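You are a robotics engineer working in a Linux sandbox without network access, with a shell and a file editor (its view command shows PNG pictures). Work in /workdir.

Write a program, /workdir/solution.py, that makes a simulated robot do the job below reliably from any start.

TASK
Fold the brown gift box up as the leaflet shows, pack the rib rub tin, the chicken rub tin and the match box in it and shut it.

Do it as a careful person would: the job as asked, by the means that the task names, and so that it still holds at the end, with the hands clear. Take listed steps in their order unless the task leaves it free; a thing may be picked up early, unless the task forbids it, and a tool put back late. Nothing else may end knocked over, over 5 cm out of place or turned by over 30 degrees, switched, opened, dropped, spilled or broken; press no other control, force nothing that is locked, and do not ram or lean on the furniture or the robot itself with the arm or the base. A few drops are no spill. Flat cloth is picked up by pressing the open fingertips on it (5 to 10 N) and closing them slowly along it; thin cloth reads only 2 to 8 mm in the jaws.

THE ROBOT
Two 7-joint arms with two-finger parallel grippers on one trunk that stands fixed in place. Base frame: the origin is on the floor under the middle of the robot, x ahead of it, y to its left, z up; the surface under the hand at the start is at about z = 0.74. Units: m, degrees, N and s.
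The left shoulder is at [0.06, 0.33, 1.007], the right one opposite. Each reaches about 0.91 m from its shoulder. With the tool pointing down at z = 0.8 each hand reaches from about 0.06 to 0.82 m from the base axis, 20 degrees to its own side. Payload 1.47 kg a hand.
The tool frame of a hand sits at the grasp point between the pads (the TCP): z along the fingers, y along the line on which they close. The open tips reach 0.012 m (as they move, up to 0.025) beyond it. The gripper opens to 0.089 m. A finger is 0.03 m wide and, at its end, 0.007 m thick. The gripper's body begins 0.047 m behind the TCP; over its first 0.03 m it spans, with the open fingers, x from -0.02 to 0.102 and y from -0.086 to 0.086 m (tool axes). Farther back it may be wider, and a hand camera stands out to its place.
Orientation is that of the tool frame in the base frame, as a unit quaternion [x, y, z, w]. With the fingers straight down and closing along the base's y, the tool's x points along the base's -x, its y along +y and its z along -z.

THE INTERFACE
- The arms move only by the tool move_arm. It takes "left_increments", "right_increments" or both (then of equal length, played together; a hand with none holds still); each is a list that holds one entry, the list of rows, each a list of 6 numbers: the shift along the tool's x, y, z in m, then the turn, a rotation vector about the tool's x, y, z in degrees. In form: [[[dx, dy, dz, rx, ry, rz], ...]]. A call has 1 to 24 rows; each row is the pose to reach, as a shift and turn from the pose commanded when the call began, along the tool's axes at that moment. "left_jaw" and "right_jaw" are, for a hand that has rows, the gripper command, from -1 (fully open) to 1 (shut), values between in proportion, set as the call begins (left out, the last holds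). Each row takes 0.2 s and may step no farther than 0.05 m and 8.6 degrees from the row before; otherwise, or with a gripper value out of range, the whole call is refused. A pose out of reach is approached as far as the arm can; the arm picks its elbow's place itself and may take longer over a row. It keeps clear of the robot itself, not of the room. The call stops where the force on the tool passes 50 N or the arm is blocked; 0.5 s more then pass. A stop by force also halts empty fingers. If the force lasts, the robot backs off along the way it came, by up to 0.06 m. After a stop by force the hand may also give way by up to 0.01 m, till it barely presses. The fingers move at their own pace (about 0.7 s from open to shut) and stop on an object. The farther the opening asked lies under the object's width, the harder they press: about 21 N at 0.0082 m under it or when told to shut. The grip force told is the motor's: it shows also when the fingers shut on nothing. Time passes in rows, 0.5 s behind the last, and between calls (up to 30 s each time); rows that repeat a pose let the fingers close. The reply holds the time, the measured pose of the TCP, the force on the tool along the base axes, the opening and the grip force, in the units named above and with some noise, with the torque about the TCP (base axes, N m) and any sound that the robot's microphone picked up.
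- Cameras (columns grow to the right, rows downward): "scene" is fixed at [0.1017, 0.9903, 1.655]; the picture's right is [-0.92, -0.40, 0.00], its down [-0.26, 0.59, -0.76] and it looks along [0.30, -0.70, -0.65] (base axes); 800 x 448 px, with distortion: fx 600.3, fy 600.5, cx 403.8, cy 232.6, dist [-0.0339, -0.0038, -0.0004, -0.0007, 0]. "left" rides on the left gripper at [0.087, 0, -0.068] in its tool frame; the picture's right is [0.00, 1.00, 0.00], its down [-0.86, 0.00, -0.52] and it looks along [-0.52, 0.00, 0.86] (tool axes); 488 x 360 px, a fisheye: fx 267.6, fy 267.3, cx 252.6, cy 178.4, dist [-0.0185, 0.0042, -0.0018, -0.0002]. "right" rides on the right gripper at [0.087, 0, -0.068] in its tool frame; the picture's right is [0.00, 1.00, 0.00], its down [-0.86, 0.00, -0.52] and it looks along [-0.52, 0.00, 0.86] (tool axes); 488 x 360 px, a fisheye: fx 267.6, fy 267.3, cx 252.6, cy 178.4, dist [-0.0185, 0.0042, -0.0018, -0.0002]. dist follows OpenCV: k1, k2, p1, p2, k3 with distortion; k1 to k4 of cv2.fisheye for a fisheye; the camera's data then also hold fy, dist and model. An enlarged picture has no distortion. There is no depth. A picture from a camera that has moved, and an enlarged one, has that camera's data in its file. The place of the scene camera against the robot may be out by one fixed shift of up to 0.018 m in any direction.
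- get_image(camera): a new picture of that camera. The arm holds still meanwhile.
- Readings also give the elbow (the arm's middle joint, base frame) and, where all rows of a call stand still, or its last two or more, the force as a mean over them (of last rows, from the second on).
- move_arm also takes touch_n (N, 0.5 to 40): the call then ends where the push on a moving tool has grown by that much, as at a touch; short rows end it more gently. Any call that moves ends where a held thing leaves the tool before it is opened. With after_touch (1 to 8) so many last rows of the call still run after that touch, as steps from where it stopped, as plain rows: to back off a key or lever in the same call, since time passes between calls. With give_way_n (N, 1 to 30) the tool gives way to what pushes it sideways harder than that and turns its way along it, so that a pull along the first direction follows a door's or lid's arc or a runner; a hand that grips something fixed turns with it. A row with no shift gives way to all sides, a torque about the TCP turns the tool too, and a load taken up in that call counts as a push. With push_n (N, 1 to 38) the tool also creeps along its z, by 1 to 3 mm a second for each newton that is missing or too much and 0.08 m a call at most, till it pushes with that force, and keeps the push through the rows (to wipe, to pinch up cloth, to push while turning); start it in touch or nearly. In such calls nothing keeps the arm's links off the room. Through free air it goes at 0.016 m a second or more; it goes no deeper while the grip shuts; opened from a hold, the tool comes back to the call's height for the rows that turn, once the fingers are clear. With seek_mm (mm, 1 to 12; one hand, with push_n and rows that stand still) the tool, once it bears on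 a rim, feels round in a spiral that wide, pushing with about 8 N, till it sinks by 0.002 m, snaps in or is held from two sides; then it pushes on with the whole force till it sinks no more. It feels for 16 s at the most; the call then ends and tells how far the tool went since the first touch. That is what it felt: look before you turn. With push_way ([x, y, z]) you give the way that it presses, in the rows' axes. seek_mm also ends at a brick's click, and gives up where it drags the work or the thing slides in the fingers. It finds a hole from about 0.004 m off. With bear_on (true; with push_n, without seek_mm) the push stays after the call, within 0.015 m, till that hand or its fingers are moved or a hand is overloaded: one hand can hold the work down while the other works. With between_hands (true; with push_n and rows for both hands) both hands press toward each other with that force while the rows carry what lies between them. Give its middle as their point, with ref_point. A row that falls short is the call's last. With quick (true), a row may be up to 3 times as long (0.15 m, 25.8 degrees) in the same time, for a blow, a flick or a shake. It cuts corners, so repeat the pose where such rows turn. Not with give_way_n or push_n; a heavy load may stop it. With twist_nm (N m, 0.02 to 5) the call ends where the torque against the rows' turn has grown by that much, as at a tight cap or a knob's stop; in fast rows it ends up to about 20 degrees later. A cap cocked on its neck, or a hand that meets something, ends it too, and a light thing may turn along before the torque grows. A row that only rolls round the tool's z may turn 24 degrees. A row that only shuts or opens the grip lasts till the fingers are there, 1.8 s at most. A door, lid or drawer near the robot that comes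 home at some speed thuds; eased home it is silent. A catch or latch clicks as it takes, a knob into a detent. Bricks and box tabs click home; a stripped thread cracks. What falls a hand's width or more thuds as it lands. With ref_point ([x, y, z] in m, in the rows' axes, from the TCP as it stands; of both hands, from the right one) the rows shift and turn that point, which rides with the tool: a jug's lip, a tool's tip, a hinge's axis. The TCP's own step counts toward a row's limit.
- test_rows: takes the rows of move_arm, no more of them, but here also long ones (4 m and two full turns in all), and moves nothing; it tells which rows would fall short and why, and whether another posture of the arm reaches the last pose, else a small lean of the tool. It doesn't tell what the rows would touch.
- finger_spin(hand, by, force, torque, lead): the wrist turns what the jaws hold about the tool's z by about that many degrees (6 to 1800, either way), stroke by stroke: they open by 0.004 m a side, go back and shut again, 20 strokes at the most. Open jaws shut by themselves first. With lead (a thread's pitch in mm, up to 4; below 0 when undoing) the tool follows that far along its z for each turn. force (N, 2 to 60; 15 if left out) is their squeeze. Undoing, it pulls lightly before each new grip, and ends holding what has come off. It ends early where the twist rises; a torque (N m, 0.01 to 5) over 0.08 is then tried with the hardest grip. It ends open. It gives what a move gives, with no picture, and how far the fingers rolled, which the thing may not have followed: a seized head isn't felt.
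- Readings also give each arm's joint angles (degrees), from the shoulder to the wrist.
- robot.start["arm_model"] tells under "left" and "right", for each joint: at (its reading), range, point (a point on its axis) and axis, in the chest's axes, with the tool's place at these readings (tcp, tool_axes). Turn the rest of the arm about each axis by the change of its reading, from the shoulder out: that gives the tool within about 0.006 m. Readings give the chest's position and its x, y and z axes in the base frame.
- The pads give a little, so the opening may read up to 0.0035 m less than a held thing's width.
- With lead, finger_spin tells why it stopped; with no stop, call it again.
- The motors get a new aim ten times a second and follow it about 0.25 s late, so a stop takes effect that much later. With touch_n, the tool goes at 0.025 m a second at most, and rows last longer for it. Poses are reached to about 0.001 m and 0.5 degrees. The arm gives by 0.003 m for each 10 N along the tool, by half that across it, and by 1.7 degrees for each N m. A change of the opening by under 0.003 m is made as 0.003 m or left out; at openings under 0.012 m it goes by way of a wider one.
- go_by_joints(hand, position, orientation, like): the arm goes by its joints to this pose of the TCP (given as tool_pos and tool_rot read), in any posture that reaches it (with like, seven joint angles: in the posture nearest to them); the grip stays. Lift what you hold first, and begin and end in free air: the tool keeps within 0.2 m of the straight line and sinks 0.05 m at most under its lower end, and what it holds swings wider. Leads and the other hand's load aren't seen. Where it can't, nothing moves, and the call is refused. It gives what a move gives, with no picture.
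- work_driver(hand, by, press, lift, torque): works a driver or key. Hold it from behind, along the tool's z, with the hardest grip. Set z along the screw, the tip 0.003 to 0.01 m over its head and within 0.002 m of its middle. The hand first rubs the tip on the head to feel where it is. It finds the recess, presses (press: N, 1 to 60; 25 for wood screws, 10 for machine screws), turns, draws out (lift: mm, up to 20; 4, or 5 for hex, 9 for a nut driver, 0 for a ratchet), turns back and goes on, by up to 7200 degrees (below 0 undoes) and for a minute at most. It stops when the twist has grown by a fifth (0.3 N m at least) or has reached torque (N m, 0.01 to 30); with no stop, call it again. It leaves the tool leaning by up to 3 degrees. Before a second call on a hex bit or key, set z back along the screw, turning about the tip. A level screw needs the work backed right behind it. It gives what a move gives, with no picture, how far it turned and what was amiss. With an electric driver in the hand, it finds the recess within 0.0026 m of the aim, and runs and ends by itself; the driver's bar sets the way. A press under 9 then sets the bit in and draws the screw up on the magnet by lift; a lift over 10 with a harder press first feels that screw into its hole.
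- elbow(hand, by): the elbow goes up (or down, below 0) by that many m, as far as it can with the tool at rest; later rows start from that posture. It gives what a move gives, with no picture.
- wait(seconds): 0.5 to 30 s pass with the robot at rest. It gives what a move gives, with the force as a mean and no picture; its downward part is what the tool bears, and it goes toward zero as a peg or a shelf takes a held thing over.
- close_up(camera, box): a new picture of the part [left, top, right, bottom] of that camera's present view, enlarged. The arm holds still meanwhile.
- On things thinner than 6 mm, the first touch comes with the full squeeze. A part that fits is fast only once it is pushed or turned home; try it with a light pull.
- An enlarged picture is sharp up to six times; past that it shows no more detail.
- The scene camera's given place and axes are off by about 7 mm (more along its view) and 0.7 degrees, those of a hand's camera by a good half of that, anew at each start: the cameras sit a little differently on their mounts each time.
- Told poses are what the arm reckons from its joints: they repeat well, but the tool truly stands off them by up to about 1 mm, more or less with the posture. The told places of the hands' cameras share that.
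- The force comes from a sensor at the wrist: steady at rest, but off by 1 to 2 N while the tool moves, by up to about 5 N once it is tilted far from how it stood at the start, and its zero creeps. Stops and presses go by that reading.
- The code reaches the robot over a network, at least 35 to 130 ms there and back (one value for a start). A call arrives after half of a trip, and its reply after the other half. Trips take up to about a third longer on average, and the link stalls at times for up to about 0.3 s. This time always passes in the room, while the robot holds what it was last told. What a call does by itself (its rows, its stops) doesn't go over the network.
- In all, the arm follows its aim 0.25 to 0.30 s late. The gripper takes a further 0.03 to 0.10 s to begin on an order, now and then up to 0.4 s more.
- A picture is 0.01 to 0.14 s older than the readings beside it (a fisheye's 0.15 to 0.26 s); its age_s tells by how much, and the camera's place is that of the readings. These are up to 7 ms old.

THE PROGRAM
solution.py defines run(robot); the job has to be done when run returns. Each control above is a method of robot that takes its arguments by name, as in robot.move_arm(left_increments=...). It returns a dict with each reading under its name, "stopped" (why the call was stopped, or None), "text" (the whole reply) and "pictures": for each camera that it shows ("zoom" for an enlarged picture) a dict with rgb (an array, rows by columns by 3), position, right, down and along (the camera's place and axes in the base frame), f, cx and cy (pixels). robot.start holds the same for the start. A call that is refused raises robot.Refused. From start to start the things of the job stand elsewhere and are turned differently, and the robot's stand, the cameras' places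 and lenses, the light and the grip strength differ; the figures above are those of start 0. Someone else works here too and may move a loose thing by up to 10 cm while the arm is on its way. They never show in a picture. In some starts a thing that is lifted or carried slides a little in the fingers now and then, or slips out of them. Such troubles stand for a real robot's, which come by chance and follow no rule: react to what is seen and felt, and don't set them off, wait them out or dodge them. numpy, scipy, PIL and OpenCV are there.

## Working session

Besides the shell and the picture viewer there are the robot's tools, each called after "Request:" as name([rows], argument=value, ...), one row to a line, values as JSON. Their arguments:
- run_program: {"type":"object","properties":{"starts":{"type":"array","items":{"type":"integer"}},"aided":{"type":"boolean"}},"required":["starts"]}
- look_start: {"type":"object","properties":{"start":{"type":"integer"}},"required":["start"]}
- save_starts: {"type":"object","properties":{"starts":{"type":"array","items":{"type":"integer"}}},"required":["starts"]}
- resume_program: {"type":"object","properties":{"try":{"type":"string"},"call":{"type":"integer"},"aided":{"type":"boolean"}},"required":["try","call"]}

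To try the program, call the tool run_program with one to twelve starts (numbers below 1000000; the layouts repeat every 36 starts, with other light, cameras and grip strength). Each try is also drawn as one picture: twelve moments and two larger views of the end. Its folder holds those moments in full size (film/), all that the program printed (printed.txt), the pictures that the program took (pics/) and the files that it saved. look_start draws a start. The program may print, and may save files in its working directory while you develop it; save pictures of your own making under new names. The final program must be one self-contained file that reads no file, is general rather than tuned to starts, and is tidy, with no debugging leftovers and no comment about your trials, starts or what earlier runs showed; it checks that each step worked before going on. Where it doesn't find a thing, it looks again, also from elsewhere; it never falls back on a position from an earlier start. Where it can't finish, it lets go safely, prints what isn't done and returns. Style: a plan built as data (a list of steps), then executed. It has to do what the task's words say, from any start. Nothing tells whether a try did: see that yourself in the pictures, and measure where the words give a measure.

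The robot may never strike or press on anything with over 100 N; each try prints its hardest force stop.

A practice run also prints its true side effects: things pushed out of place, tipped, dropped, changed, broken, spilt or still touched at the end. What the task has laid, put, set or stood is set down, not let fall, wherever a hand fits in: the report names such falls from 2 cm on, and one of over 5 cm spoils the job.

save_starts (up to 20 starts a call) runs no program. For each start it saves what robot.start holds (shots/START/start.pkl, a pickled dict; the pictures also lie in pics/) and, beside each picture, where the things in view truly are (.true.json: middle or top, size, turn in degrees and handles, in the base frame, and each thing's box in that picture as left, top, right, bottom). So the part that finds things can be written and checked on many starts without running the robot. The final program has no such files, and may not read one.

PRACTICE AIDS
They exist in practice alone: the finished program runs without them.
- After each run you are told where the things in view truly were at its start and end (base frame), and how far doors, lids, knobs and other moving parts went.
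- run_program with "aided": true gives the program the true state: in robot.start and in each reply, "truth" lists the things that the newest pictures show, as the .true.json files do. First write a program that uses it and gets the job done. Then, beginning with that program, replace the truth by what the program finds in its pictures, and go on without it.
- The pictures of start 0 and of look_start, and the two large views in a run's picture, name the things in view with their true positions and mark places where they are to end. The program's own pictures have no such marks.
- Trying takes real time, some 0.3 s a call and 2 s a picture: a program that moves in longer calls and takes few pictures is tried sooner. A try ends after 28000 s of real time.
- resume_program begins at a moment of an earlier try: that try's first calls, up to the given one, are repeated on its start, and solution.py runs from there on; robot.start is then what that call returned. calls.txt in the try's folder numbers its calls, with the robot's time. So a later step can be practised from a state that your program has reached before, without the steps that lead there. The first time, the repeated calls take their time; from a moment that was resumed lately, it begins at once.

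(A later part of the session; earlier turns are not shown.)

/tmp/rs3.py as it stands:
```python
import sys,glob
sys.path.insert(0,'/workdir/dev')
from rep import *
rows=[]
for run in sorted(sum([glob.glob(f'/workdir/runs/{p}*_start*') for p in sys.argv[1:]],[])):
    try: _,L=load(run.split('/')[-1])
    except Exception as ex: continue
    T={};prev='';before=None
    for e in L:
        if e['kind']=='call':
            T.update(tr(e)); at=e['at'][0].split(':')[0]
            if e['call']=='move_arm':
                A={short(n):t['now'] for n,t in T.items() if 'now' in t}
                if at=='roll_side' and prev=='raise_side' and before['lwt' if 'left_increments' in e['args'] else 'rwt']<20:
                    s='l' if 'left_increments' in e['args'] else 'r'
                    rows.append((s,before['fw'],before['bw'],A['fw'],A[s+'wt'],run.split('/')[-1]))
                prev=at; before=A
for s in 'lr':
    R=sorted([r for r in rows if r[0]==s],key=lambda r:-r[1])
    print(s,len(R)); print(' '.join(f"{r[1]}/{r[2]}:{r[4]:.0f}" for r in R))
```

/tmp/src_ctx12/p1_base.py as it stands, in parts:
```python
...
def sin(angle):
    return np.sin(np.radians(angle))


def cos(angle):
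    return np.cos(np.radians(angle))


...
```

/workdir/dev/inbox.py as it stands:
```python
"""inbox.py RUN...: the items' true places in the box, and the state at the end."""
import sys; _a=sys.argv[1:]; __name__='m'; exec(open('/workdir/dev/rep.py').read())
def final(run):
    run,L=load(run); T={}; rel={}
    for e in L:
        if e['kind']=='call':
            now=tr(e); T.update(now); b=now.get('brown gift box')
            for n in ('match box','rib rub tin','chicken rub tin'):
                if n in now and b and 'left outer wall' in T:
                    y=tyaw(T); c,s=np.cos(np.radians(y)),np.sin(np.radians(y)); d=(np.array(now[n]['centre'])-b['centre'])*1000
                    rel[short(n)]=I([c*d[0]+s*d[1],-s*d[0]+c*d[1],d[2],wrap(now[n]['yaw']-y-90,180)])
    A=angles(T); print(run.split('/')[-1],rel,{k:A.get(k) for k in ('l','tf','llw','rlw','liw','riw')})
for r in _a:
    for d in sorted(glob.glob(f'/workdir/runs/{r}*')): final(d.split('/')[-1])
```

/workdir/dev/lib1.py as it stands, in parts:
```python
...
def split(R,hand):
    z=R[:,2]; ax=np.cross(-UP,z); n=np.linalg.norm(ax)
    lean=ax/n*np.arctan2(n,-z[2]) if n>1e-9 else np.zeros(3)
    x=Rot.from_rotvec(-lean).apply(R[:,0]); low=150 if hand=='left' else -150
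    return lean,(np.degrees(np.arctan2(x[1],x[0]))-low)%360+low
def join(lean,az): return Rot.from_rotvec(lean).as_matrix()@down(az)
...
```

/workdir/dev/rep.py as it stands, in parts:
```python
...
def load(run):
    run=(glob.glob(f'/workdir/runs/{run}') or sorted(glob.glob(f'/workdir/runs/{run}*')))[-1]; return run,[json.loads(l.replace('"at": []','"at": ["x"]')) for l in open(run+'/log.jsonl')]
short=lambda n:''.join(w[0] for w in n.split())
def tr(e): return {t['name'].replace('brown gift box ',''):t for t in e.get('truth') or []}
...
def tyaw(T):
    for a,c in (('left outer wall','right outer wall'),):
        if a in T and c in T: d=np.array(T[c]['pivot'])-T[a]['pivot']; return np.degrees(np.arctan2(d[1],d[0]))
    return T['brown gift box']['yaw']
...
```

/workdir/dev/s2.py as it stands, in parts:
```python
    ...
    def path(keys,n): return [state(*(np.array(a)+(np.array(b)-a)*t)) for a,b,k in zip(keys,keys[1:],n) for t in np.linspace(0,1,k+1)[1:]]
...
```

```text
truly, at the end (base frame, m): brown gift box left wall top middle [0.478, 0.104, 0.815], turned to 81.5 degrees (shut 90.0, open 0.0); brown gift box right wall top middle [0.478, -0.106, 0.815], turned to 86.9 degrees (shut 90.0, open 0.0); brown gift box left lid wing middle [0.478, 0.096, 0.786], turned to 89.2 degrees (shut 90.0, open 0.0); brown gift box right lid wing middle [0.478, -0.098, 0.786], turned to 89.2 degrees (shut 90.0, open 0.0); brown gift box left outer wall middle [0.478, 0.108, 0.778], turned to 89.7 degrees (shut 90.0, open 0.0); brown gift box right outer wall middle [0.478, -0.109, 0.778], turned to 89.6 degrees (shut 90.0, open 0.0); brown gift box left inner wall middle [0.478, 0.1, 0.78], turned to 97.9 degrees (shut 90.0, open 0.0); brown gift box right inner wall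 middle [0.478, -0.102, 0.779], turned to 92.5 degrees (shut 90.0, open 0.0); brown gift box front wall middle [0.411, -0.001, 0.778], turned to 89.3 degrees (shut 90.0, open 0.0); brown gift box lid middle [0.478, -0.001, 0.814], turned to 89.9 degrees (shut 90.0, open 0.0)
truly, parts that move: brown gift box left inner wall turns from 90 (shut) to 0 (open) degrees: 0 at the start, 0 to 108.3 on the way, 97.9 at the end; brown gift box left wall top turns from 90 (shut) to 0 (open) degrees: 0 at the start, 0 to 99.6 on the way, 81.5 at the end; brown gift box right front ear turns from 90 (shut) to 0 (open) degrees: -0 at the start, -1 to 172 on the way, 89.6 at the end; brown gift box left outer wall turns from 90 (shut) to 0 (open) degrees: 0 at the start, 0 to 90.3 on the way, 89.7 at the end; brown gift box left front ear turns from 90 (shut) to 0 (open) degrees: -0 at the start, -1 to 172 on the way, 89.6 at the end; brown gift box left back ear turns from 90 (shut) to 0 (open) degrees: 0 at the start, -5.2 to 164.3 on the way, 89.6 at the end; brown gift box right wall top turns from 90 (shut) to 0 (open) degrees: 0 at the start, 0 to 99.8 on the way, 86.9 at the end; brown gift box right outer wall turns from 90 (shut) to 0 (open) degrees: -0 at the start, -0 to 90.3 on the way, 89.6 at the end
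Could not pack the chicken rub tin: the right hand lost its hold.
Could not pack the chicken rub tin: the right hand lost its hold.
end 635.3

start 165: the program ran to its end; ended at 576 s after 341 calls; force stops 0; side effects: none; picture: runs/062_start165/film.png
truly, at the start (base frame, m): brown gift box middle [0.413, -0.058, 0.741], turned -71.0 degrees; rib rub tin middle [0.401, -0.451, 0.748], turned -87.0 degrees; brown gift box inside top [0.417, -0.057, 0.743], turned -71.0 degrees; chicken rub tin middle [0.671, -0.283, 0.748], turned -127.0 degrees; match box middle [0.427, 0.243, 0.748], turned 161.0 degrees; brown gift box left back ear middle [0.464, 0.103, 0.741], turned to 0.0 degrees (shut 90.0, open 0.0); brown gift box left outer wall middle [0.365, 0.079, 0.741], turned to 0.0 degrees (shut 90.0, open 0.0); brown gift box left wall top middle [0.352, 0.116, 0.741], turned to 0.0 degrees (shut 90.0, open 0.0); brown gift box back wall middle [0.511, -0.024, 0.741], turned to -0.0 degrees (shut 90.0, open 0.0); brown gift box left lid wing middle [0.565, 0.127, 0.741], turned to 0.0 degrees (shut 90.0, open 0.0); brown gift box left inner wall middle [0.339, 0.153, 0.741], turned to 0.0 degrees (shut 90.0, open 0.0); brown gift box right inner wall middle [0.488, -0.27, 0.741], turned to 0.0 degrees (shut 90.0, open 0.0); brown gift box right wall top middle [0.474, -0.233, 0.741], turned to 0.0 degrees (shut 90.0, open 0.0); brown gift box lid middle [0.606, 0.01, 0.741], turned to -0.0 degrees (shut 90.0, open 0.0); brown gift box right outer wall middle [0.461, -0.195, 0.741], turned to -0.0 degrees (shut 90.0, open 0.0); brown gift box right front ear middle [0.362, -0.219, 0.741], turned to -0.0 degrees (shut 90.0, open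 0.0)
truly, at the end (base frame, m): brown gift box left wall top middle [0.482, 0.105, 0.815], turned to 87.0 degrees (shut 90.0, open 0.0); brown gift box right wall top middle [0.484, -0.106, 0.815], turned to 87.6 degrees (shut 90.0, open 0.0); brown gift box left outer wall middle [0.482, 0.108, 0.778], turned to 89.6 degrees (shut 90.0, open 0.0); brown gift box left lid wing middle [0.482, 0.097, 0.786], turned to 89.2 degrees (shut 90.0, open 0.0); brown gift box right lid wing middle [0.484, -0.098, 0.786], turned to 89.2 degrees (shut 90.0, open 0.0); brown gift box right outer wall middle [0.484, -0.109, 0.778], turned to 89.6 degrees (shut 90.0, open 0.0); brown gift box left inner wall middle [0.482, 0.101, 0.779], turned to 92.4 degrees (shut 90.0, open 0.0); brown gift box right inner wall middle [0.484, -0.102, 0.779], turned to 91.8 degrees (shut 90.0, open 0.0); brown gift box front wall middle [0.416, -0.001, 0.778], turned to 89.3 degrees (shut 90.0, open 0.0); brown gift box lid middle [0.483, -0.001, 0.813], turned to 89.9 degrees (shut 90.0, open 0.0); brown gift box back wall middle [0.549, 0.0, 0.778], turned to 91.0 degrees (shut 90.0, open 0.0)
truly, parts that move: brown gift box left back ear turns from 90 (shut) to 0 (open) degrees: 0 at the start, -4 to 165.4 on the way, 89.6 at the end; brown gift box left outer wall turns from 90 (shut) to 0 (open) degrees: 0 at the start, -0.1 to 90.3 on the way, 89.6 at the end; brown gift box left wall top turns from 90 (shut) to 0 (open) degrees: 0 at the start, 0 to 99.5 on the way, 87 at the end; brown gift box back wall turns from 90 (shut) to 0 (open) degrees: -0 at the start, -0 to 91.1 on the way, 91 at the end; brown gift box left lid wing turns from 90 (shut) to 0 (open) degrees: 0 at the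 start, -0.8 to 165 on the way, 89.2 at the end; brown gift box left inner wall turns from 90 (shut) to 0 (open) degrees: 0 at the start, 0 to 109.1 on the way, 92.4 at the end; brown gift box right inner wall turns from 90 (shut) to 0 (open) degrees: 0 at the start, 0 to 108.2 on the way, 91.8 at the end; brown gift box right wall top turns from 90 (shut) to 0 (open) degrees: 0 at the start, 0 to 99.8 on the way, 87.6 at the end
end 575.8

start 166: the program ran to its end; ended at 577 s after 331 calls; force stops 0; side effects: none; picture: runs/062_start166/film.png
truly, at the start (base frame, m): brown gift box middle [0.417, -0.032, 0.741], turned -104.0 degrees; rib rub tin middle [0.526, -0.417, 0.748], turned -156.0 degrees; brown gift box inside top [0.421, -0.033, 0.743], turned -104.0 degrees; chicken rub tin middle [0.509, -0.301, 0.748], turned -83.0 degrees; match box middle [0.38, 0.461, 0.748], turned -128.0 degrees; brown gift box right inner wall middle [0.365, -0.25, 0.741], turned to 0.0 degrees (shut 90.0, open 0.0); brown gift box right wall top middle [0.374, -0.212, 0.741], turned to 0.0 degrees (shut 90.0, open 0.0); brown gift box right back ear middle [0.484, -0.187, 0.741], turned to 0.0 degrees (shut 90.0, open 0.0); brown gift box right outer wall middle [0.383, -0.173, 0.741], turned to -0.0 degrees (shut 90.0, open 0.0); brown gift box right lid wing middle [0.587, -0.201, 0.741], turned to 0.0 degrees (shut 90.0, open 0.0); brown gift box left front ear middle [0.35, 0.123, 0.741], turned to -0.0 degrees (shut 90.0, open 0.0); brown gift box left outer wall middle [0.451, 0.109, 0.741], turned to 0.0 degrees (shut 90.0, open 0.0); brown gift box left wall top middle [0.461, 0.148, 0.741], turned to 0.0 degrees (shut 90.0,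 open 0.0); brown gift box right front ear middle [0.287, -0.14, 0.741], turned to -0.0 degrees (shut 90.0, open 0.0); brown gift box front wall middle [0.317, -0.008, 0.741], turned to 0.0 degrees (shut 90.0, open 0.0); brown gift box left inner wall middle [0.47, 0.186, 0.741], turned to 0.0 degrees (shut 90.0, open 0.0)
truly, at the end (base frame, m): brown gift box left wall top middle [0.479, 0.106, 0.815], turned to 87.8 degrees (shut 90.0, open 0.0); brown gift box right wall top middle [0.478, -0.104, 0.815], turned to 87.5 degrees (shut 90.0, open 0.0); brown gift box left outer wall middle [0.479, 0.11, 0.778], turned to 89.6 degrees (shut 90.0, open 0.0); brown gift box left lid wing middle [0.479, 0.099, 0.786], turned to 89.2 degrees (shut 90.0, open 0.0); brown gift box right outer wall middle [0.478, -0.107, 0.778], turned to 89.6 degrees (shut 90.0, open 0.0); brown gift box right lid wing middle [0.478, -0.096, 0.786], turned to 89.2 degrees (shut 90.0, open 0.0); brown gift box left inner wall middle [0.479, 0.103, 0.779], turned to 91.6 degrees (shut 90.0, open 0.0); brown gift box right inner wall middle [0.478, -0.1, 0.779], turned to 92.0 degrees (shut 90.0, open 0.0); brown gift box front wall middle [0.411, 0.002, 0.778], turned to 89.3 degrees (shut 90.0, open 0.0); brown gift box lid middle [0.478, 0.001, 0.813], turned to 90.0 degrees (shut 90.0, open 0.0)
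truly, parts that move: brown gift box right inner wall turns from 90 (shut) to 0 (open) degrees: 0 at the start, 0 to 109.1 on the way, 92 at the end; brown gift box right wall top turns from 90 (shut) to 0 (open) degrees: 0 at the start, 0 to 99.8 on the way, 87.5 at the end; brown gift box right back ear turns from 90 (shut) to 0 (open) degrees: 0 at the start, -1.2 to 170 on the way, 89.6 at the end; brown gift box right outer wall turns from 90 (shut) to 0 (open) degrees: -0 at the start, -0 to 90.3 on the way, 89.6 at the end; brown gift box right lid wing turns from 90 (shut) to 0 (open) degrees: 0 at the start, 0 to 164.4 on the way, 89.2 at the end; brown gift box left front ear turns from 90 (shut) to 0 (open) degrees: -0 at the start, -1 to 172 on the way, 89.6 at the end; brown gift box left outer wall turns from 90 (shut) to 0 (open) degrees: 0 at the start, -0.1 to 90.3 on the way, 89.6 at the end; brown gift box left wall top turns from 90 (shut) to 0 (open) degrees: 0 at the start, 0 to 99.6 on the way, 87.8 at the end
end 576.7

start 167: the program ran to its end; ended at 765 s after 469 calls; force stops 1, the hardest at 50 N; side effects: none; picture: runs/062_start167/film.png
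truly, at the start (base frame, m): brown gift box middle [0.551, 0.004, 0.741], turned 137.0 degrees; rib rub tin middle [0.335, -0.396, 0.748], turned 179.0 degrees; brown gift box inside top [0.548, 0.001, 0.743], turned 137.0 degrees; chicken rub tin middle [0.619, -0.294, 0.748], turned -10.0 degrees; match box middle [0.414, 0.338, 0.748], turned -72.0 degrees; brown gift box left lid wing middle [0.501, -0.231, 0.741], turned to 0.0 degrees (shut 90.0, open 0.0); brown gift box left back ear middle [0.58, -0.163, 0.741], turned to 0.0 degrees (shut 90.0, open 0.0); brown gift box right front ear middle [0.522, 0.171, 0.741], turned to -0.0 degrees (shut 90.0, open 0.0); brown gift box tuck flap middle [0.344, -0.216, 0.741], turned to -0.0 degrees (shut 90.0, open 0.0); brown gift box right wall top middle [0.416, 0.131, 0.741], turned to 0.0 degrees (shut 90.0, open 0.0); brown gift box right outer wall middle [0.445, 0.103, 0.741], turned to 0.0 degrees (shut 90.0, open 0.0); brown gift box right inner wall middle [0.388, 0.157, 0.741], turned to 0.0 degrees (shut 90.0, open 0.0); brown gift box lid middle [0.411, -0.145, 0.741], turned to 0.0 degrees (shut 90.0, open 0.0); brown gift box right back ear middle [0.383, 0.022, 0.741], turned to 0.0 degrees (shut 90.0, open 0.0); brown gift box front wall middle [0.621, 0.079, 0.741], turned to 0.0 degrees (shut 90.0, open 0.0); brown gift box back wall middle [0.48, -0.071, 0.741], turned to -0.0 degrees (shut 90.0, open 0.0)
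truly, at the end (base frame, m): brown gift box left wall top middle [0.477, 0.105, 0.815], turned to 87.7 degrees (shut 90.0, open 0.0); brown gift box right wall top middle [0.478, -0.106, 0.815], turned to 86.6 degrees (shut 90.0, open 0.0); brown gift box left outer wall middle [0.477, 0.108, 0.778], turned to 89.6 degrees (shut 90.0, open 0.0); brown gift box left lid wing middle [0.477, 0.097, 0.786], turned to 89.2 degrees (shut 90.0, open 0.0); brown gift box right outer wall middle [0.478, -0.109, 0.778], turned to 89.6 degrees (shut 90.0, open 0.0); brown gift box left inner wall middle [0.477, 0.101, 0.779], turned to 91.8 degrees (shut 90.0, open 0.0); brown gift box right inner wall middle [0.478, -0.102, 0.779], turned to 92.8 degrees (shut 90.0, open 0.0); brown gift box front wall middle [0.41, -0.001, 0.778], turned to 89.3 degrees (shut 90.0, open 0.0); brown gift box lid middle [0.478, 0.0, 0.813], turned to 90.0 degrees (shut 90.0, open 0.0)
truly, parts that move: brown gift box left lid wing turns from 90 (shut) to 0 (open) degrees: 0 at the start, -0.5 to 165.3 on the way, 89.2 at the end; brown gift box left back ear turns from 90 (shut) to 0 (open) degrees: 0 at the start, -6.7 to 163.8 on the way, 89.6 at the end; brown gift box right front ear turns from 90 (shut) to 0 (open) degrees: -0 at the start, -1 to 172 on the way, 89.6 at the end; brown gift box tuck flap turns from 90 (shut) to 0 (open) degrees: -0 at the start, -0.4 to 108.7 on the way, 89.7 at the end; brown gift box right wall top turns from 90 (shut) to 0 (open) degrees: 0 at the start, 0 to 99.6 on the way, 86.6 at the end; brown gift box right outer wall turns from 90 (shut) to 0 (open) degrees: 0 at the start, 0 to 90.3 on the way, 89.6 at the end; brown gift box right inner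 wall turns from 90 (shut) to 0 (open) degrees: 0 at the start, 0 to 109.2 on the way, 92.8 at the end; brown gift box lid turns from 90 (shut) to 0 (open) degrees: 0 at the start, -7.2 to 90 on the way, 90 at the end
Could not bring the blank to the table's edge: the arm was stopped in row 5 (right hand): the force on the tool passed its limit at 50 N (the readings are from after the stop); the commanded pose is now the measured one.
Could not pack the rib rub tin: a finger came down on the rib rub tin.
Could not pack the chicken rub tin: the right hand lost its hold.
end 765.0
```

```bash
cd /workdir && python3 dev/rep.py 062_start158 8 9 -v | cut -c1-190 | grep -vE "stand_by|take_hold:91[23]" | sed -n 2,75p; python3 /tmp/rs3.py 062
```

```text
## 8 roll the left side wall in t=224 n=131
  #131 look 272/0 at [494, 0] -90 err [0, 0] -0.1  | lfe=89 lbe=83 fw=71 bw=66 rbe=87 rfe=89
  #132 229s hold_ears:943 r e=[-1, 0, 0] 0.2 F=[0, 0, 0] o=0.0  | [494, 0, 742] -90.0 
  #133 231s hold_ears:944 r e=[-1, 0, 0] 0.2 F=[0, 0, 0] o=55.3  | [494, 0, 742] -90.0 
  #134 232s hold_ears:945 r e=[-1, 0, 0] 0.2 F=[1, 0, 0] o=2.8  | [494, 0, 742] -90.0 rbe=90
  #135 235s hold_ears:947 r e=[1, 1, 6] 1.0 F=[-3, -1, 9] o=3.2  | [495, 0, 742] -89.0 bw=83
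  #136 237s hold_ears:948 l e=[0, 0, 0] 0.1 F=[1, 0, 0] o=2.8 r e=[0, 0, 0] 0.3 F=[0, 0, 0] o=39.9  | [494, 0, 742] -89.0 rbe=87 fw=78 bw=77
  #137 238s hold_ears:949 r e=[0, 0, 0] 0.3 F=[0, 0, 0] o=3.2  | [494, 0, 742] -89.0 rbe=90
  #138 240s hold_ears:951 l e=[0, 0, 0] 0.6 F=[-1, 1, 1] o=2.8 r e=[1, 0, 2] 0.5 F=[3, -1, 2] o=3.2  | [494, 0, 742] -90.0 fw=89 bw=86
  #139 241s hold_ears:953 r e=[1, 1, 7] 0.5 F=[-1, -1, 12] o=3.2 q=[-10, 28, 38, 124, -30, 36, -132]  | [493, 0, 742] -89.0 bw=89
  #140 242s hold_ears:954 r e=[0, 0, -1] 0.2 F=[1, -1, 0] o=3.2  | [492, 0, 742] -90.0 
  #141 243s draw_back:887 l e=[-1, 0, 0] 0.3 F=[0, 0, 0] o=30.8  | [492, 0, 743] -89.0 
  #142 245s draw_back:890 l e=[1, -1, 0] 0.2 F=[0, 0, 0] o=30.8  | [492, 0, 743] -89.0 
  #146 look 256/1 at [492, -2] -89 err [0, -2] 0.4  | 
  #147 255s raise_side:1160 l e=[0, 0, 0] 0.2 F=[2, 1, 0] o=30.8  | [492, 0, 743] -89.0 
  #148 257s raise_side:1161 l e=[0, 0, 0] 0.2 F=[2, 0, 0] o=0.0 r e=[0, 0, 0] 0.4 F=[0, 0, 0] o=2.8  | [494, -1, 761] -91.0 row=10 fw=71
  #149 258s raise_side:1162 l e=[0, 0, 0] 0.3 F=[2, 1, 0] o=0.0  | [494, -1, 761] -91.0 
  #150 261s raise_side:1165 l e=[0, 0, 0] 0.2 F=[1, 1, 0] o=0.0 r e=[0, -1, 0] 0.2 F=[1, 0, 0] o=3.2  | [494, 0, 742] -90.0 row=1 liw=5 lwt=6 low=87
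  #151 263s roll_side:1190 l e=[0, 1, 0] 0.2 F=[1, 2, 2] o=59.5  | [491, -2, 742] -89.0 rfe=92 lwt=36 liw=14 lfe=95 low=90 lbe=90
  #152 265s roll_side:1194 l e=[4, -7, 10] 0.9 F=[2, -6, 14] o=64.8 q=[25, 8, 5, 139, 20, 25, 13]  | [492, 4, 742] -90.0 lfe=89 liw=95 lwt=18 rfe=87
  #153 266s roll_side:1195 l e=[4, -6, 9] 1.1 F=[4, -4, 13] o=64.4 q=[30, 10, 2, 136, 6, 28, 27]  | [492, 4, 742] -90.0 rbe=87 liw=102 lwt=13
  #154 268s seat_side:1170 l e=[3, -1, 8] 0.4 F=[1, 3, 15] o=63.7 q=[34, 15, -2, 134, -3, 29, 36]  | [492, 5, 742] -90.0 
  #155 269s seat_side:1172 l e=[4, -2, 8] 0.4 F=[2, 1, 14] o=62.6 q=[33, 15, -2, 134, -3, 29, 36]  | [492, 5, 742] -90.0 
  #156 270s seat_side:1172 l e=[4, -7, 8] 0.5 F=[3, -6, 10] o=61.9 q=[33, 15, -1, 134, -3, 29, 35]  | [492, 5, 742] -90.0 
  #157 271s seat_side:1173 l e=[3, -8, 8] 0.6 F=[3, -8, 11] o=61.2 q=[33, 14, -1, 134, -3, 28, 35]  | [492, 7, 742] -90.0 
  #158 277s draw_back:887 l e=[6, -10, 16] 1.1 F=[-1, 0, 14] o=83.6 q=[33, 13, -1, 134, -2, 29, 34] r e=[-1, 2, 1] 0.7 F=[0, 0, 0] o=31.8  | [492, 6, 741] -90.0 lfe=93 liw=99 lwt=21 lbe=97 f
  #159 278s draw_back:887 r e=[0, 0, 0] 0.0 F=[1, 0, 0] o=59.8  | [492, 6, 741] -90.0 
  #160 280s draw_back:890 l e=[-5, 9, -14] 1.1 F=[0, 0, 0] o=88.6 q=[23, -14, -11, 141, -4, 50, 16] r e=[0, -2, 0] 0.8 F=[0, 0, 0] o=59.8 q=[-33, -4, 43, 130, 3, 52, -172]  | [489, 7, 741] -
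  #161 281s draw_back:887 r e=[0, 0, 0] 0.1 F=[0, 0, 0] o=87.8 q=[-33, -4, 43, 130, 3, 52, -172]  | [489, 7, 741] -89.0 
  #162 282s draw_back:890 l e=[1, -1, 0] 0.2 F=[0, 0, 0] o=88.6 r e=[0, 0, 0] 0.0 F=[0, 0, 0] o=87.8 q=[-26, -11, 33, 113, 6, 75, -175]  | [489, 7, 741] -89.0 
  #167 look 432/3 x8 at [489, 7] -89 err [0, 0] 0.1 fr-4 ba-8 | 
  #170 299s take_hold:914 l e=[0, 0, 0] 0.2 F=[0, 0, 0] o=2.8  | [489, 7, 742] -89.0 
  #173 look 247/7 at [488, 7] -89 err [-1, 1] -0.1  | 
  #174 306s hold_ears:943 r e=[0, 0, 0] 0.1 F=[0, 0, 0] o=87.8  | [488, 6, 742] -89.0 
  #175 308s hold_ears:944 r e=[0, -1, 0] 0.2 F=[0, 0, 0] o=54.9  | [488, 6, 742] -89.0 bw=74
  #176 309s hold_ears:945 r e=[0, -1, 0] 0.2 F=[0, 0, 0] o=2.8  | [488, 6, 742] -89.0 rbe=90
  #177 310s hold_ears:947 r e=[1, 1, 5] 0.6 F=[-3, -2, 8] o=3.2  | [488, 7, 742] -89.0 bw=81
  #178 313s hold_ears:948 l e=[0, 0, 0] 0.3 F=[0, 0, 0] o=2.8 r e=[0, 0, 0] 0.1 F=[0, 0, 0] o=39.9  | [489, 6, 742] -89.0 rbe=87 fw=78 bw=76
  #179 314s hold_ears:949 r e=[0, 0, 0] 0.1 F=[1, 0, 0] o=3.2  | [489, 6, 742] -89.0 rbe=91 rfe=91
  #180 316s hold_ears:951 l e=[0, 0, 0] 0.3 F=[-1, 0, 1] o=3.2 r e=[1, 0, 0] 0.2 F=[2, 0, 1] o=3.2  | [488, 6, 742] -89.0 fw=89
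  #181 317s hold_ears:953 r e=[1, 1, 6] 0.1 F=[-1, -1, 11] o=3.2 q=[-8, 27, 36, 124, -28, 36, -133]  | [487, 7, 742] -89.0 lbe=86
  #182 319s hold_ears:954 r e=[0, 0, -1] 0.1 F=[1, -1, 0] o=3.2  | [487, 6, 743] -89.0 
  #183 320s draw_back:887 l e=[0, 0, 0] 0.3 F=[0, 0, 0] o=30.8  | [488, 7, 743] -89.0 
  #184 322s draw_back:890 l e=[0, 0, 0] 0.2 F=[0, 0, 0] o=30.8  | [488, 7, 743] -89.0 bw=89
  #188 look 193/3 at [488, 3] -89 err [0, -4] 0.3  | 
  #189 330s roll_side:1192 l e=[0, 0, 0] 0.2 F=[2, 0, 0] o=30.8  | [488, 7, 743] -89.0 
  #190 334s roll_side:1193 l e=[0, 2, 1] 0.9 F=[1, 6, 4] o=88.9  | [488, 3, 742] -89.0 lwt=12 low=77
  #191 336s roll_side:1194 l e=[1, -2, 7] 1.2 F=[-2, 3, 13] o=72.4 q=[74, 11, -44, 140, 38, 28, 0]  | [488, 1, 742] -89.0 lfe=94 rbe=94 rfe=94 liw=108 lwt=7 low=68 lbe=92
  #192 336s roll_side:1195 l e=[1, 0, 4] 1.1 F=[-2, 6, 9] o=73.8  | [488, 1, 742] -89.0 lfe=104 liw=104 lwt=11 lbe=102
  #193 338s seat_side:1170 l e=[2, 4, 7] 1.0 F=[1, 9, 12] o=74.5 q=[80, 21, -47, 134, 24, 32, 16]  | [488, 2, 742] -89.0 lfe=89 liw=94 lwt=19 lbe=88
  #194 339s seat_side:1172 l e=[3, 3, 6] 0.7 F=[-1, 9, 16] o=74.5 q=[80, 21, -47, 134, 25, 32, 16]  | [488, 2, 742] -89.0 
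  #195 340s seat_side:1172 l e=[3, 1, 5] 0.4 F=[0, 5, 12] o=74.5 q=[79, 20, -46, 135, 25, 31, 15]  | [488, 2, 742] -89.0 lwt=23
  #196 341s seat_side:1173 l e=[2, -2, 5] 0.3 F=[2, 0, 10] o=74.5  | [487, 3, 742] -89.0 
  #197 344s draw_back:887 l e=[2, -1, 5] 0.3 F=[0, 0, 1] o=88.9 r e=[0, 1, 0] 0.2 F=[0, 0, 0] o=31.8  | [488, 6, 741] -89.0 rbe=87 low=65 rfe=89 liw=83 lbe=83 fw=74
  #198 345s draw_back:890 l e=[0, 0, -1] 0.2 F=[0, 0, 0] o=88.9 r e=[-1, -1, 0] 0.1 F=[1, 0, 0] o=31.8 q=[-30, -4, 40, 131, 3, 51, -173]  | [486, 4, 741] -88.0 liw=61 low=52
  #203 look 395/4 x8 at [486, 5] -88 err [0, 1] -0.0  | 
  #206 362s take_hold:914 l e=[0, -1, 0] 0.3 F=[1, 1, 0] o=2.8  | [486, 4, 742] -88.0 
  #209 look 223/8 at [485, 5] -88 err [-1, 1] -0.1  | 
  #210 369s hold_ears:943 r e=[0, 0, 0] 0.2 F=[1, 0, 0] o=31.8  | [485, 4, 742] -88.0 
  #211 371s hold_ears:944 r e=[0, 1, 0] 0.2 F=[0, 0, 0] o=54.9  | [485, 4, 742] -88.0 bw=74
  #212 372s hold_ears:945 r e=[0, 0, 0] 0.2 F=[1, -1, 0] o=3.2  | [485, 5, 742] -88.0 rbe=90
  #213 374s hold_ears:947 r e=[0, 1, 4] 0.6 F=[-2, -1, 8] o=3.2  | [486, 5, 742] -88.0 bw=82
  #214 377s hold_ears:948 l e=[0, 0, -1] 0.3 F=[0, 0, 1] o=2.8 r e=[0, 0, 0] 0.1 F=[0, 0, 0] o=39.9  | [485, 4, 741] -88.0 rbe=87 fw=78 bw=76
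  #215 378s hold_ears:949 r e=[0, 0, 0] 0.1 F=[1, 0, -1] o=3.2  | [485, 4, 741] -88.0 rbe=91
  #216 379s hold_ears:951 l e=[-1, 0, 0] 0.5 F=[-2, 1, 2] o=3.2 r e=[2, 0, 1] 0.4 F=[3, 0, 2] o=3.2  | [486, 4, 742] -88.0 fw=89
  #217 380s hold_ears:953 r e=[2, 1, 6] 0.2 F=[-1, -1, 13] o=3.2 q=[-8, 27, 36, 124, -28, 36, -134]  | [484, 5, 742] -88.0 lbe=86
  #218 381s hold_ears:954 r e=[0, -1, 0] 0.3 F=[2, 0, 0] o=3.2  | [484, 4, 742] -88.0 
  #219 382s draw_back:887 l e=[0, 0, 0] 0.3 F=[0, 0, 0] o=30.8  | [483, 4, 743] -88.0 
  #220 385s draw_back:890 l e=[0, -1, 0] 0.3 F=[0, 0, 0] o=30.8  | [483, 4, 742] -88.0 bw=88
  #224 look 206/1 at [483, 2] -88 err [0, -2] 0.2  | 
  #225 394s roll_side:1192 l e=[0, 0, 0] 0.4 F=[2, 1, 0] o=30.8  | [483, 4, 742] -88.0 
  #226 397s roll_side:1193 l e=[0, -1, 0] 0.1 F=[2, 2, 0] o=85.8  | [483, 4, 742] -88.0 low=84 lbe=89
  #227 399s roll_side:1194 l e=[0, -1, 0] 0.3 F=[1, -1, 0] o=59.5  | [483, 5, 742] -88.0 liw=96 lwt=34
  #228 401s roll_side:1195 l e=[0, 0, 0] 0.3 F=[0, 1, 0] o=40.3  | [483, 5, 742] -88.0 liw=108 low=87
l 12
90.8/87.7:37 90.6/89.4:38 90.5/89.4:37 90.5/89.0:39 90.5/89.2:38 90.5/88.4:37 90.5/89.5:38 90.5/88.2:35 90.4/88.4:37 90.3/89.1:36 90.0/87.4:37 71.3/86.8:36
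r 11
89.9/87.6:37 89.7/87.6:37 89.6/87.6:38 89.4/88.1:36 89.4/88.1:38 89.3/88.6:36 89.3/88.3:36 89.2/88.0:35 89.0/87.5:36 88.9/87.9:36 88.9/87.5:36
```

```bash
cd /workdir && python3 dev/rep.py 062_start164 8 9 -v | cut -c1-190 | grep -E "seat|roll"; python3 dev/rep.py 062_start167 1 2 | cut -c1-220 | grep -v look | head; python3 dev/inbox.py 062 | cut -c1-200
```

```text
## 8 roll the left side wall in t=245 n=149
  #169 283s roll_side:1190 l e=[0, 0, 1] 0.3 F=[-1, 2, 2] o=60.1  | [494, -2, 742] -89.0 lwt=35 liw=14 low=90 lbe=90
  #170 285s roll_side:1194 l e=[0, 0, 1] 0.1 F=[0, 0, 2] o=60.5  | [494, 0, 742] -90.0 lwt=100 liw=26
  #171 286s roll_side:1195 l e=[0, 0, 0] 0.3 F=[0, -1, 3] o=40.4  | [494, 0, 742] -90.0 liw=41
  #172 288s seat_side:1170 l e=[0, 0, 0] 0.2 F=[0, -1, 1] o=40.4  | [494, 0, 742] -90.0 liw=57
  #173 289s seat_side:1172 l e=[0, -1, 0] 0.3 F=[1, -1, 0] o=31.2  | [494, 0, 743] -90.0 liw=62
  #174 290s seat_side:1172 l e=[0, -1, 1] 0.3 F=[1, -2, 0] o=24.4  | [495, 1, 742] -90.0 liw=82 lwt=85
  #175 292s seat_side:1173 l e=[0, 0, 0] 0.1 F=[0, 0, 2] o=9.6  | [495, -1, 742] -90.0 liw=108 lwt=72
  #176 293s seat_side:1175 l e=[0, 0, 0] 0.2 F=[0, 0, 0] o=69.6  heard: click, click | [495, -1, 742] -90.0 liw=99 lwt=80
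  #177 294s roll_side:1199 l e=[0, 0, -1] 0.2 F=[0, 0, 0] o=69.6  | [495, -1, 742] -90.0 
## 9 roll the right side wall in t=294 n=177
/workdir/runs/062_start167
## 1 bring the blank to the table's edge t=15 n=18
  #21 mb [40, 0] at [414, 338] err [0, 0] 0
  #32 crt [36, 0] at [622, -295] err [3, -1] -0
  #58 mb [40, 0] at [503, 448] err [-1, 0] 1
  #102 155s stroke:1036 l e=[2, 0, 3] 0.3 F=[3, 2, 6] o=0.0 q=[37, 21, 10, 127, -45, 42, 176]  | 
  #111 167s stroke:1036 r e=[-124, -4, 1] 0.2 F=[0, 0, 0] o=0.0 q=[4, 2, 14, 155, -2, 23, 110] row 5 (right hand): the force on the tool passed its limit  | 
## 2 raise the front wall t=266 n=172
062_start156 {'mb': [-68, 4, 10, -2], 'rrt': [63, 5, 10, 1], 'crt': [-4, 4, 10, 0]} {'l': 90, 'tf': 90, 'llw': 89, 'rlw': 89, 'liw': 92, 'riw': 92}
062_start157 {'mb': [-67, 7, 10, -2], 'rrt': [65, 3, 10, 0], 'crt': [-4, 3, 10, 0]} {'l': 90, 'tf': 90, 'llw': 89, 'rlw': 89, 'liw': 93, 'riw': 92}
062_start158 {'mb': [-97, 301, -56, 3], 'rrt': [245, -414, -56, 1], 'crt': [355, -483, -56, -89]} {'l': 1, 'tf': 0, 'llw': 1, 'rlw': 1, 'liw': 74, 'riw': 0}
062_start159 {'mb': [-66, 5, 10, -1], 'rrt': [61, 4, 10, 0], 'crt': [-4, 3, 10, -1]} {'l': 90, 'tf': 90, 'llw': 89, 'rlw': 89, 'liw': 92, 'riw': 92}
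062_start160 {'mb': [-69, 6, 10, -2], 'rrt': [63, 3, 10, 0], 'crt': [-5, 4, 10, 0]} {'l': 90, 'tf': 90, 'llw': 89, 'rlw': 89, 'liw': 92, 'riw': 91}
062_start161 {'mb': [-68, 7, 10, -1], 'rrt': [64, 7, 10, 0], 'crt': [-3, 5, 10, -1]} {'l': 90, 'tf': 89, 'llw': 89, 'rlw': 89, 'liw': 92, 'riw': 92}
062_start162 {'mb': [-69, 4, 10, -1], 'rrt': [63, 3, 10, 1], 'crt': [-4, 3, 10, 0]} {'l': 90, 'tf': 90, 'llw': 89, 'rlw': 89, 'liw': 92, 'riw': 92}
062_start163 {'mb': [-65, 4, 10, 0], 'rrt': [64, 7, 10, 1], 'crt': [-2, 3, 10, 0]} {'l': 90, 'tf': 90, 'llw': 89, 'rlw': 89, 'liw': 92, 'riw': 93}
062_start164 {'mb': [-68, 5, 10, -2], 'rrt': [64, 4, 10, 1], 'crt': [-4, 3, 10, -1]} {'l': 90, 'tf': 90, 'llw': 89, 'rlw': 89, 'liw': 98, 'riw': 92}
062_start165 {'mb': [-69, 5, 10, -2], 'rrt': [61, 3, 10, 0], 'crt': [-5, 2, 10, -1]} {'l': 90, 'tf': 90, 'llw': 89, 'rlw': 89, 'liw': 92, 'riw': 92}
062_start166 {'mb': [-69, 5, 10, -2], 'rrt': [63, 4, 10, 0], 'crt': [-4, 5, 10, -1]} {'l': 90, 'tf': 90, 'llw': 89, 'rlw': 89, 'liw': 92, 'riw': 92}
062_start167 {'mb': [-66, 5, 10, -1], 'rrt': [63, 4, 10, 1], 'crt': [-4, 3, 10, 1]} {'l': 90, 'tf': 90, 'llw': 89, 'rlw': 89, 'liw': 92, 'riw': 93}
```

```bash
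cd /workdir && cat > /tmp/he.py <<'E'
import sys,glob
sys.path.insert(0,'/workdir/dev')
from rep import *
for run in sorted(sum([glob.glob(f'/workdir/runs/{p}*') for p in sys.argv[1:]],[])):
    _,L=load(run.split('/')[-1]); T={}; out=[]; k=0
    for e in L:
        if e['kind']=='call':
            T.update(tr(e)); at=e['at'][0].split(':')[0]
            if e['call']=='move_arm' and at in('hold_ears','raise_side'):
                k+=1
                A={short(n):t['now'] for n,t in T.items() if 'now' in t}
                b=T['brown gift box']; r=e['r']; y=np.radians(tyaw(T)); d=(np.array(r['right_tool_pos'])-b['centre'])*1000
                if k>=5: out.append(f"{A['fw']:.1f}/{A['bw']:.1f} y{-np.sin(y)*d[0]+np.cos(y)*d[1]:.1f} o{r['right_opening']*1000:.1f}")
                if at=='raise_side': break
    print(run[-8:],' | '.join(out))
E
python3 /tmp/he.py 062 059_start14
```

```text
start144 79.8/76.7 y1.1 o3.1 | 88.8/85.2 y-0.0 o2.9 | 91.0/88.0 y-0.1 o3.1 | 91.0/88.0 y1.1 o2.9
start145 79.2/76.3 y1.0 o3.2 | 88.9/85.8 y0.8 o3.2 | 90.9/88.1 y1.9 o3.2 | 90.8/88.0 y0.9 o2.8
start146 79.8/75.2 y1.3 o3.2 | 89.3/84.3 y0.2 o3.2 | 91.3/87.0 y0.3 o3.2 | 91.4/86.9 y-0.3 o3.2
start147 79.9/76.1 y1.1 o3.2 | 89.1/84.9 y1.4 o2.7 | 91.2/87.5 y1.3 o2.7 | 91.1/87.4 y1.2 o2.7
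start148 79.8/76.6 y0.5 o3.3 | 89.5/86.1 y0.4 o3.3 | 91.1/88.1 y0.5 o3.3 | 90.9/87.7 y0.3 o3.0
start149 79.5/76.4 y0.6 o3.3 | 88.6/84.9 y0.7 o3.3 | 90.7/87.5 y0.3 o3.3 | 90.8/87.6 y0.4 o2.9
start156 77.8/75.4 y1.9 o3.3 | 89.2/86.2 y0.9 o3.3 | 91.5/88.5 y1.0 o3.3 | 90.9/88.0 y1.2 o3.3 | 90.8/87.9 y1.5 o2.9
start157 77.8/77.6 y0.9 o3.1 | 89.5/88.3 y0.3 o3.1 | 91.3/90.3 y0.1 o3.1 | 90.7/89.8 y0.7 o3.1 | 90.5/89.6 y0.7 o2.7
start158 77.7/76.5 y0.4 o3.2 | 88.6/86.3 y1.0 o3.2 | 90.9/88.9 y0.3 o3.2 | 90.5/88.7 y1.2 o3.2 | 71.3/86.9 y-1.2 o2.8
start159 77.7/76.8 y1.0 o3.3 | 88.5/86.7 y0.9 o3.0 | 91.0/89.5 y1.1 o3.3 | 90.6/89.2 y2.0 o3.3 | 90.5/89.1 y2.3 o3.0
start160 77.5/76.1 y-0.4 o3.3 | 89.1/86.3 y0.6 o3.3 | 90.7/88.0 y0.3 o3.3 | 90.3/87.6 y-0.3 o3.3 | 90.1/87.4 y0.3 o2.6
start161 77.7/77.0 y1.0 o3.2 | 89.2/87.5 y1.0 o3.2 | 91.0/89.6 y1.1 o3.2 | 90.6/89.4 y1.2 o3.2 | 90.5/89.2 y1.2 o3.2
start162 77.6/76.0 y1.5 o3.2 | 88.2/85.7 y1.5 o3.2 | 90.8/88.6 y1.2 o3.2 | 90.7/88.5 y0.9 o3.2 | 90.5/88.4 y2.4 o2.8
start163 77.6/77.6 y1.0 o3.2 | 88.6/87.5 y0.8 o2.7 | 90.9/90.1 y0.8 o3.2 | 90.6/89.9 y0.6 o2.7 | 90.5/89.8 y1.3 o2.7
start164 77.7/76.2 y0.3 o3.2 | 89.1/86.8 y-0.3 o3.2 | 91.4/89.1 y0.3 o3.2 | 90.7/88.6 y-0.2 o2.9 | 90.5/88.4 y-0.0 o3.2
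start165 77.4/76.6 y2.1 o2.9 | 89.0/87.3 y2.3 o3.2 | 91.4/90.1 y2.6 o3.2 | 90.6/89.4 y1.5 o3.2 | 90.3/89.1 y2.7 o3.2
start166 77.9/76.5 y0.9 o3.2 | 89.0/86.6 y0.5 o3.2 | 91.2/89.2 y0.4 o3.2 | 90.5/88.7 y0.1 o3.2 | 90.4/88.5 y-0.1 o3.2
start167 77.7/77.5 y2.1 o2.8 | 89.0/87.8 y1.4 o3.2 | 91.3/90.3 y2.4 o3.2 | 90.8/89.9 y2.7 o3.2 | 90.6/89.7 y1.8 o2.8
```

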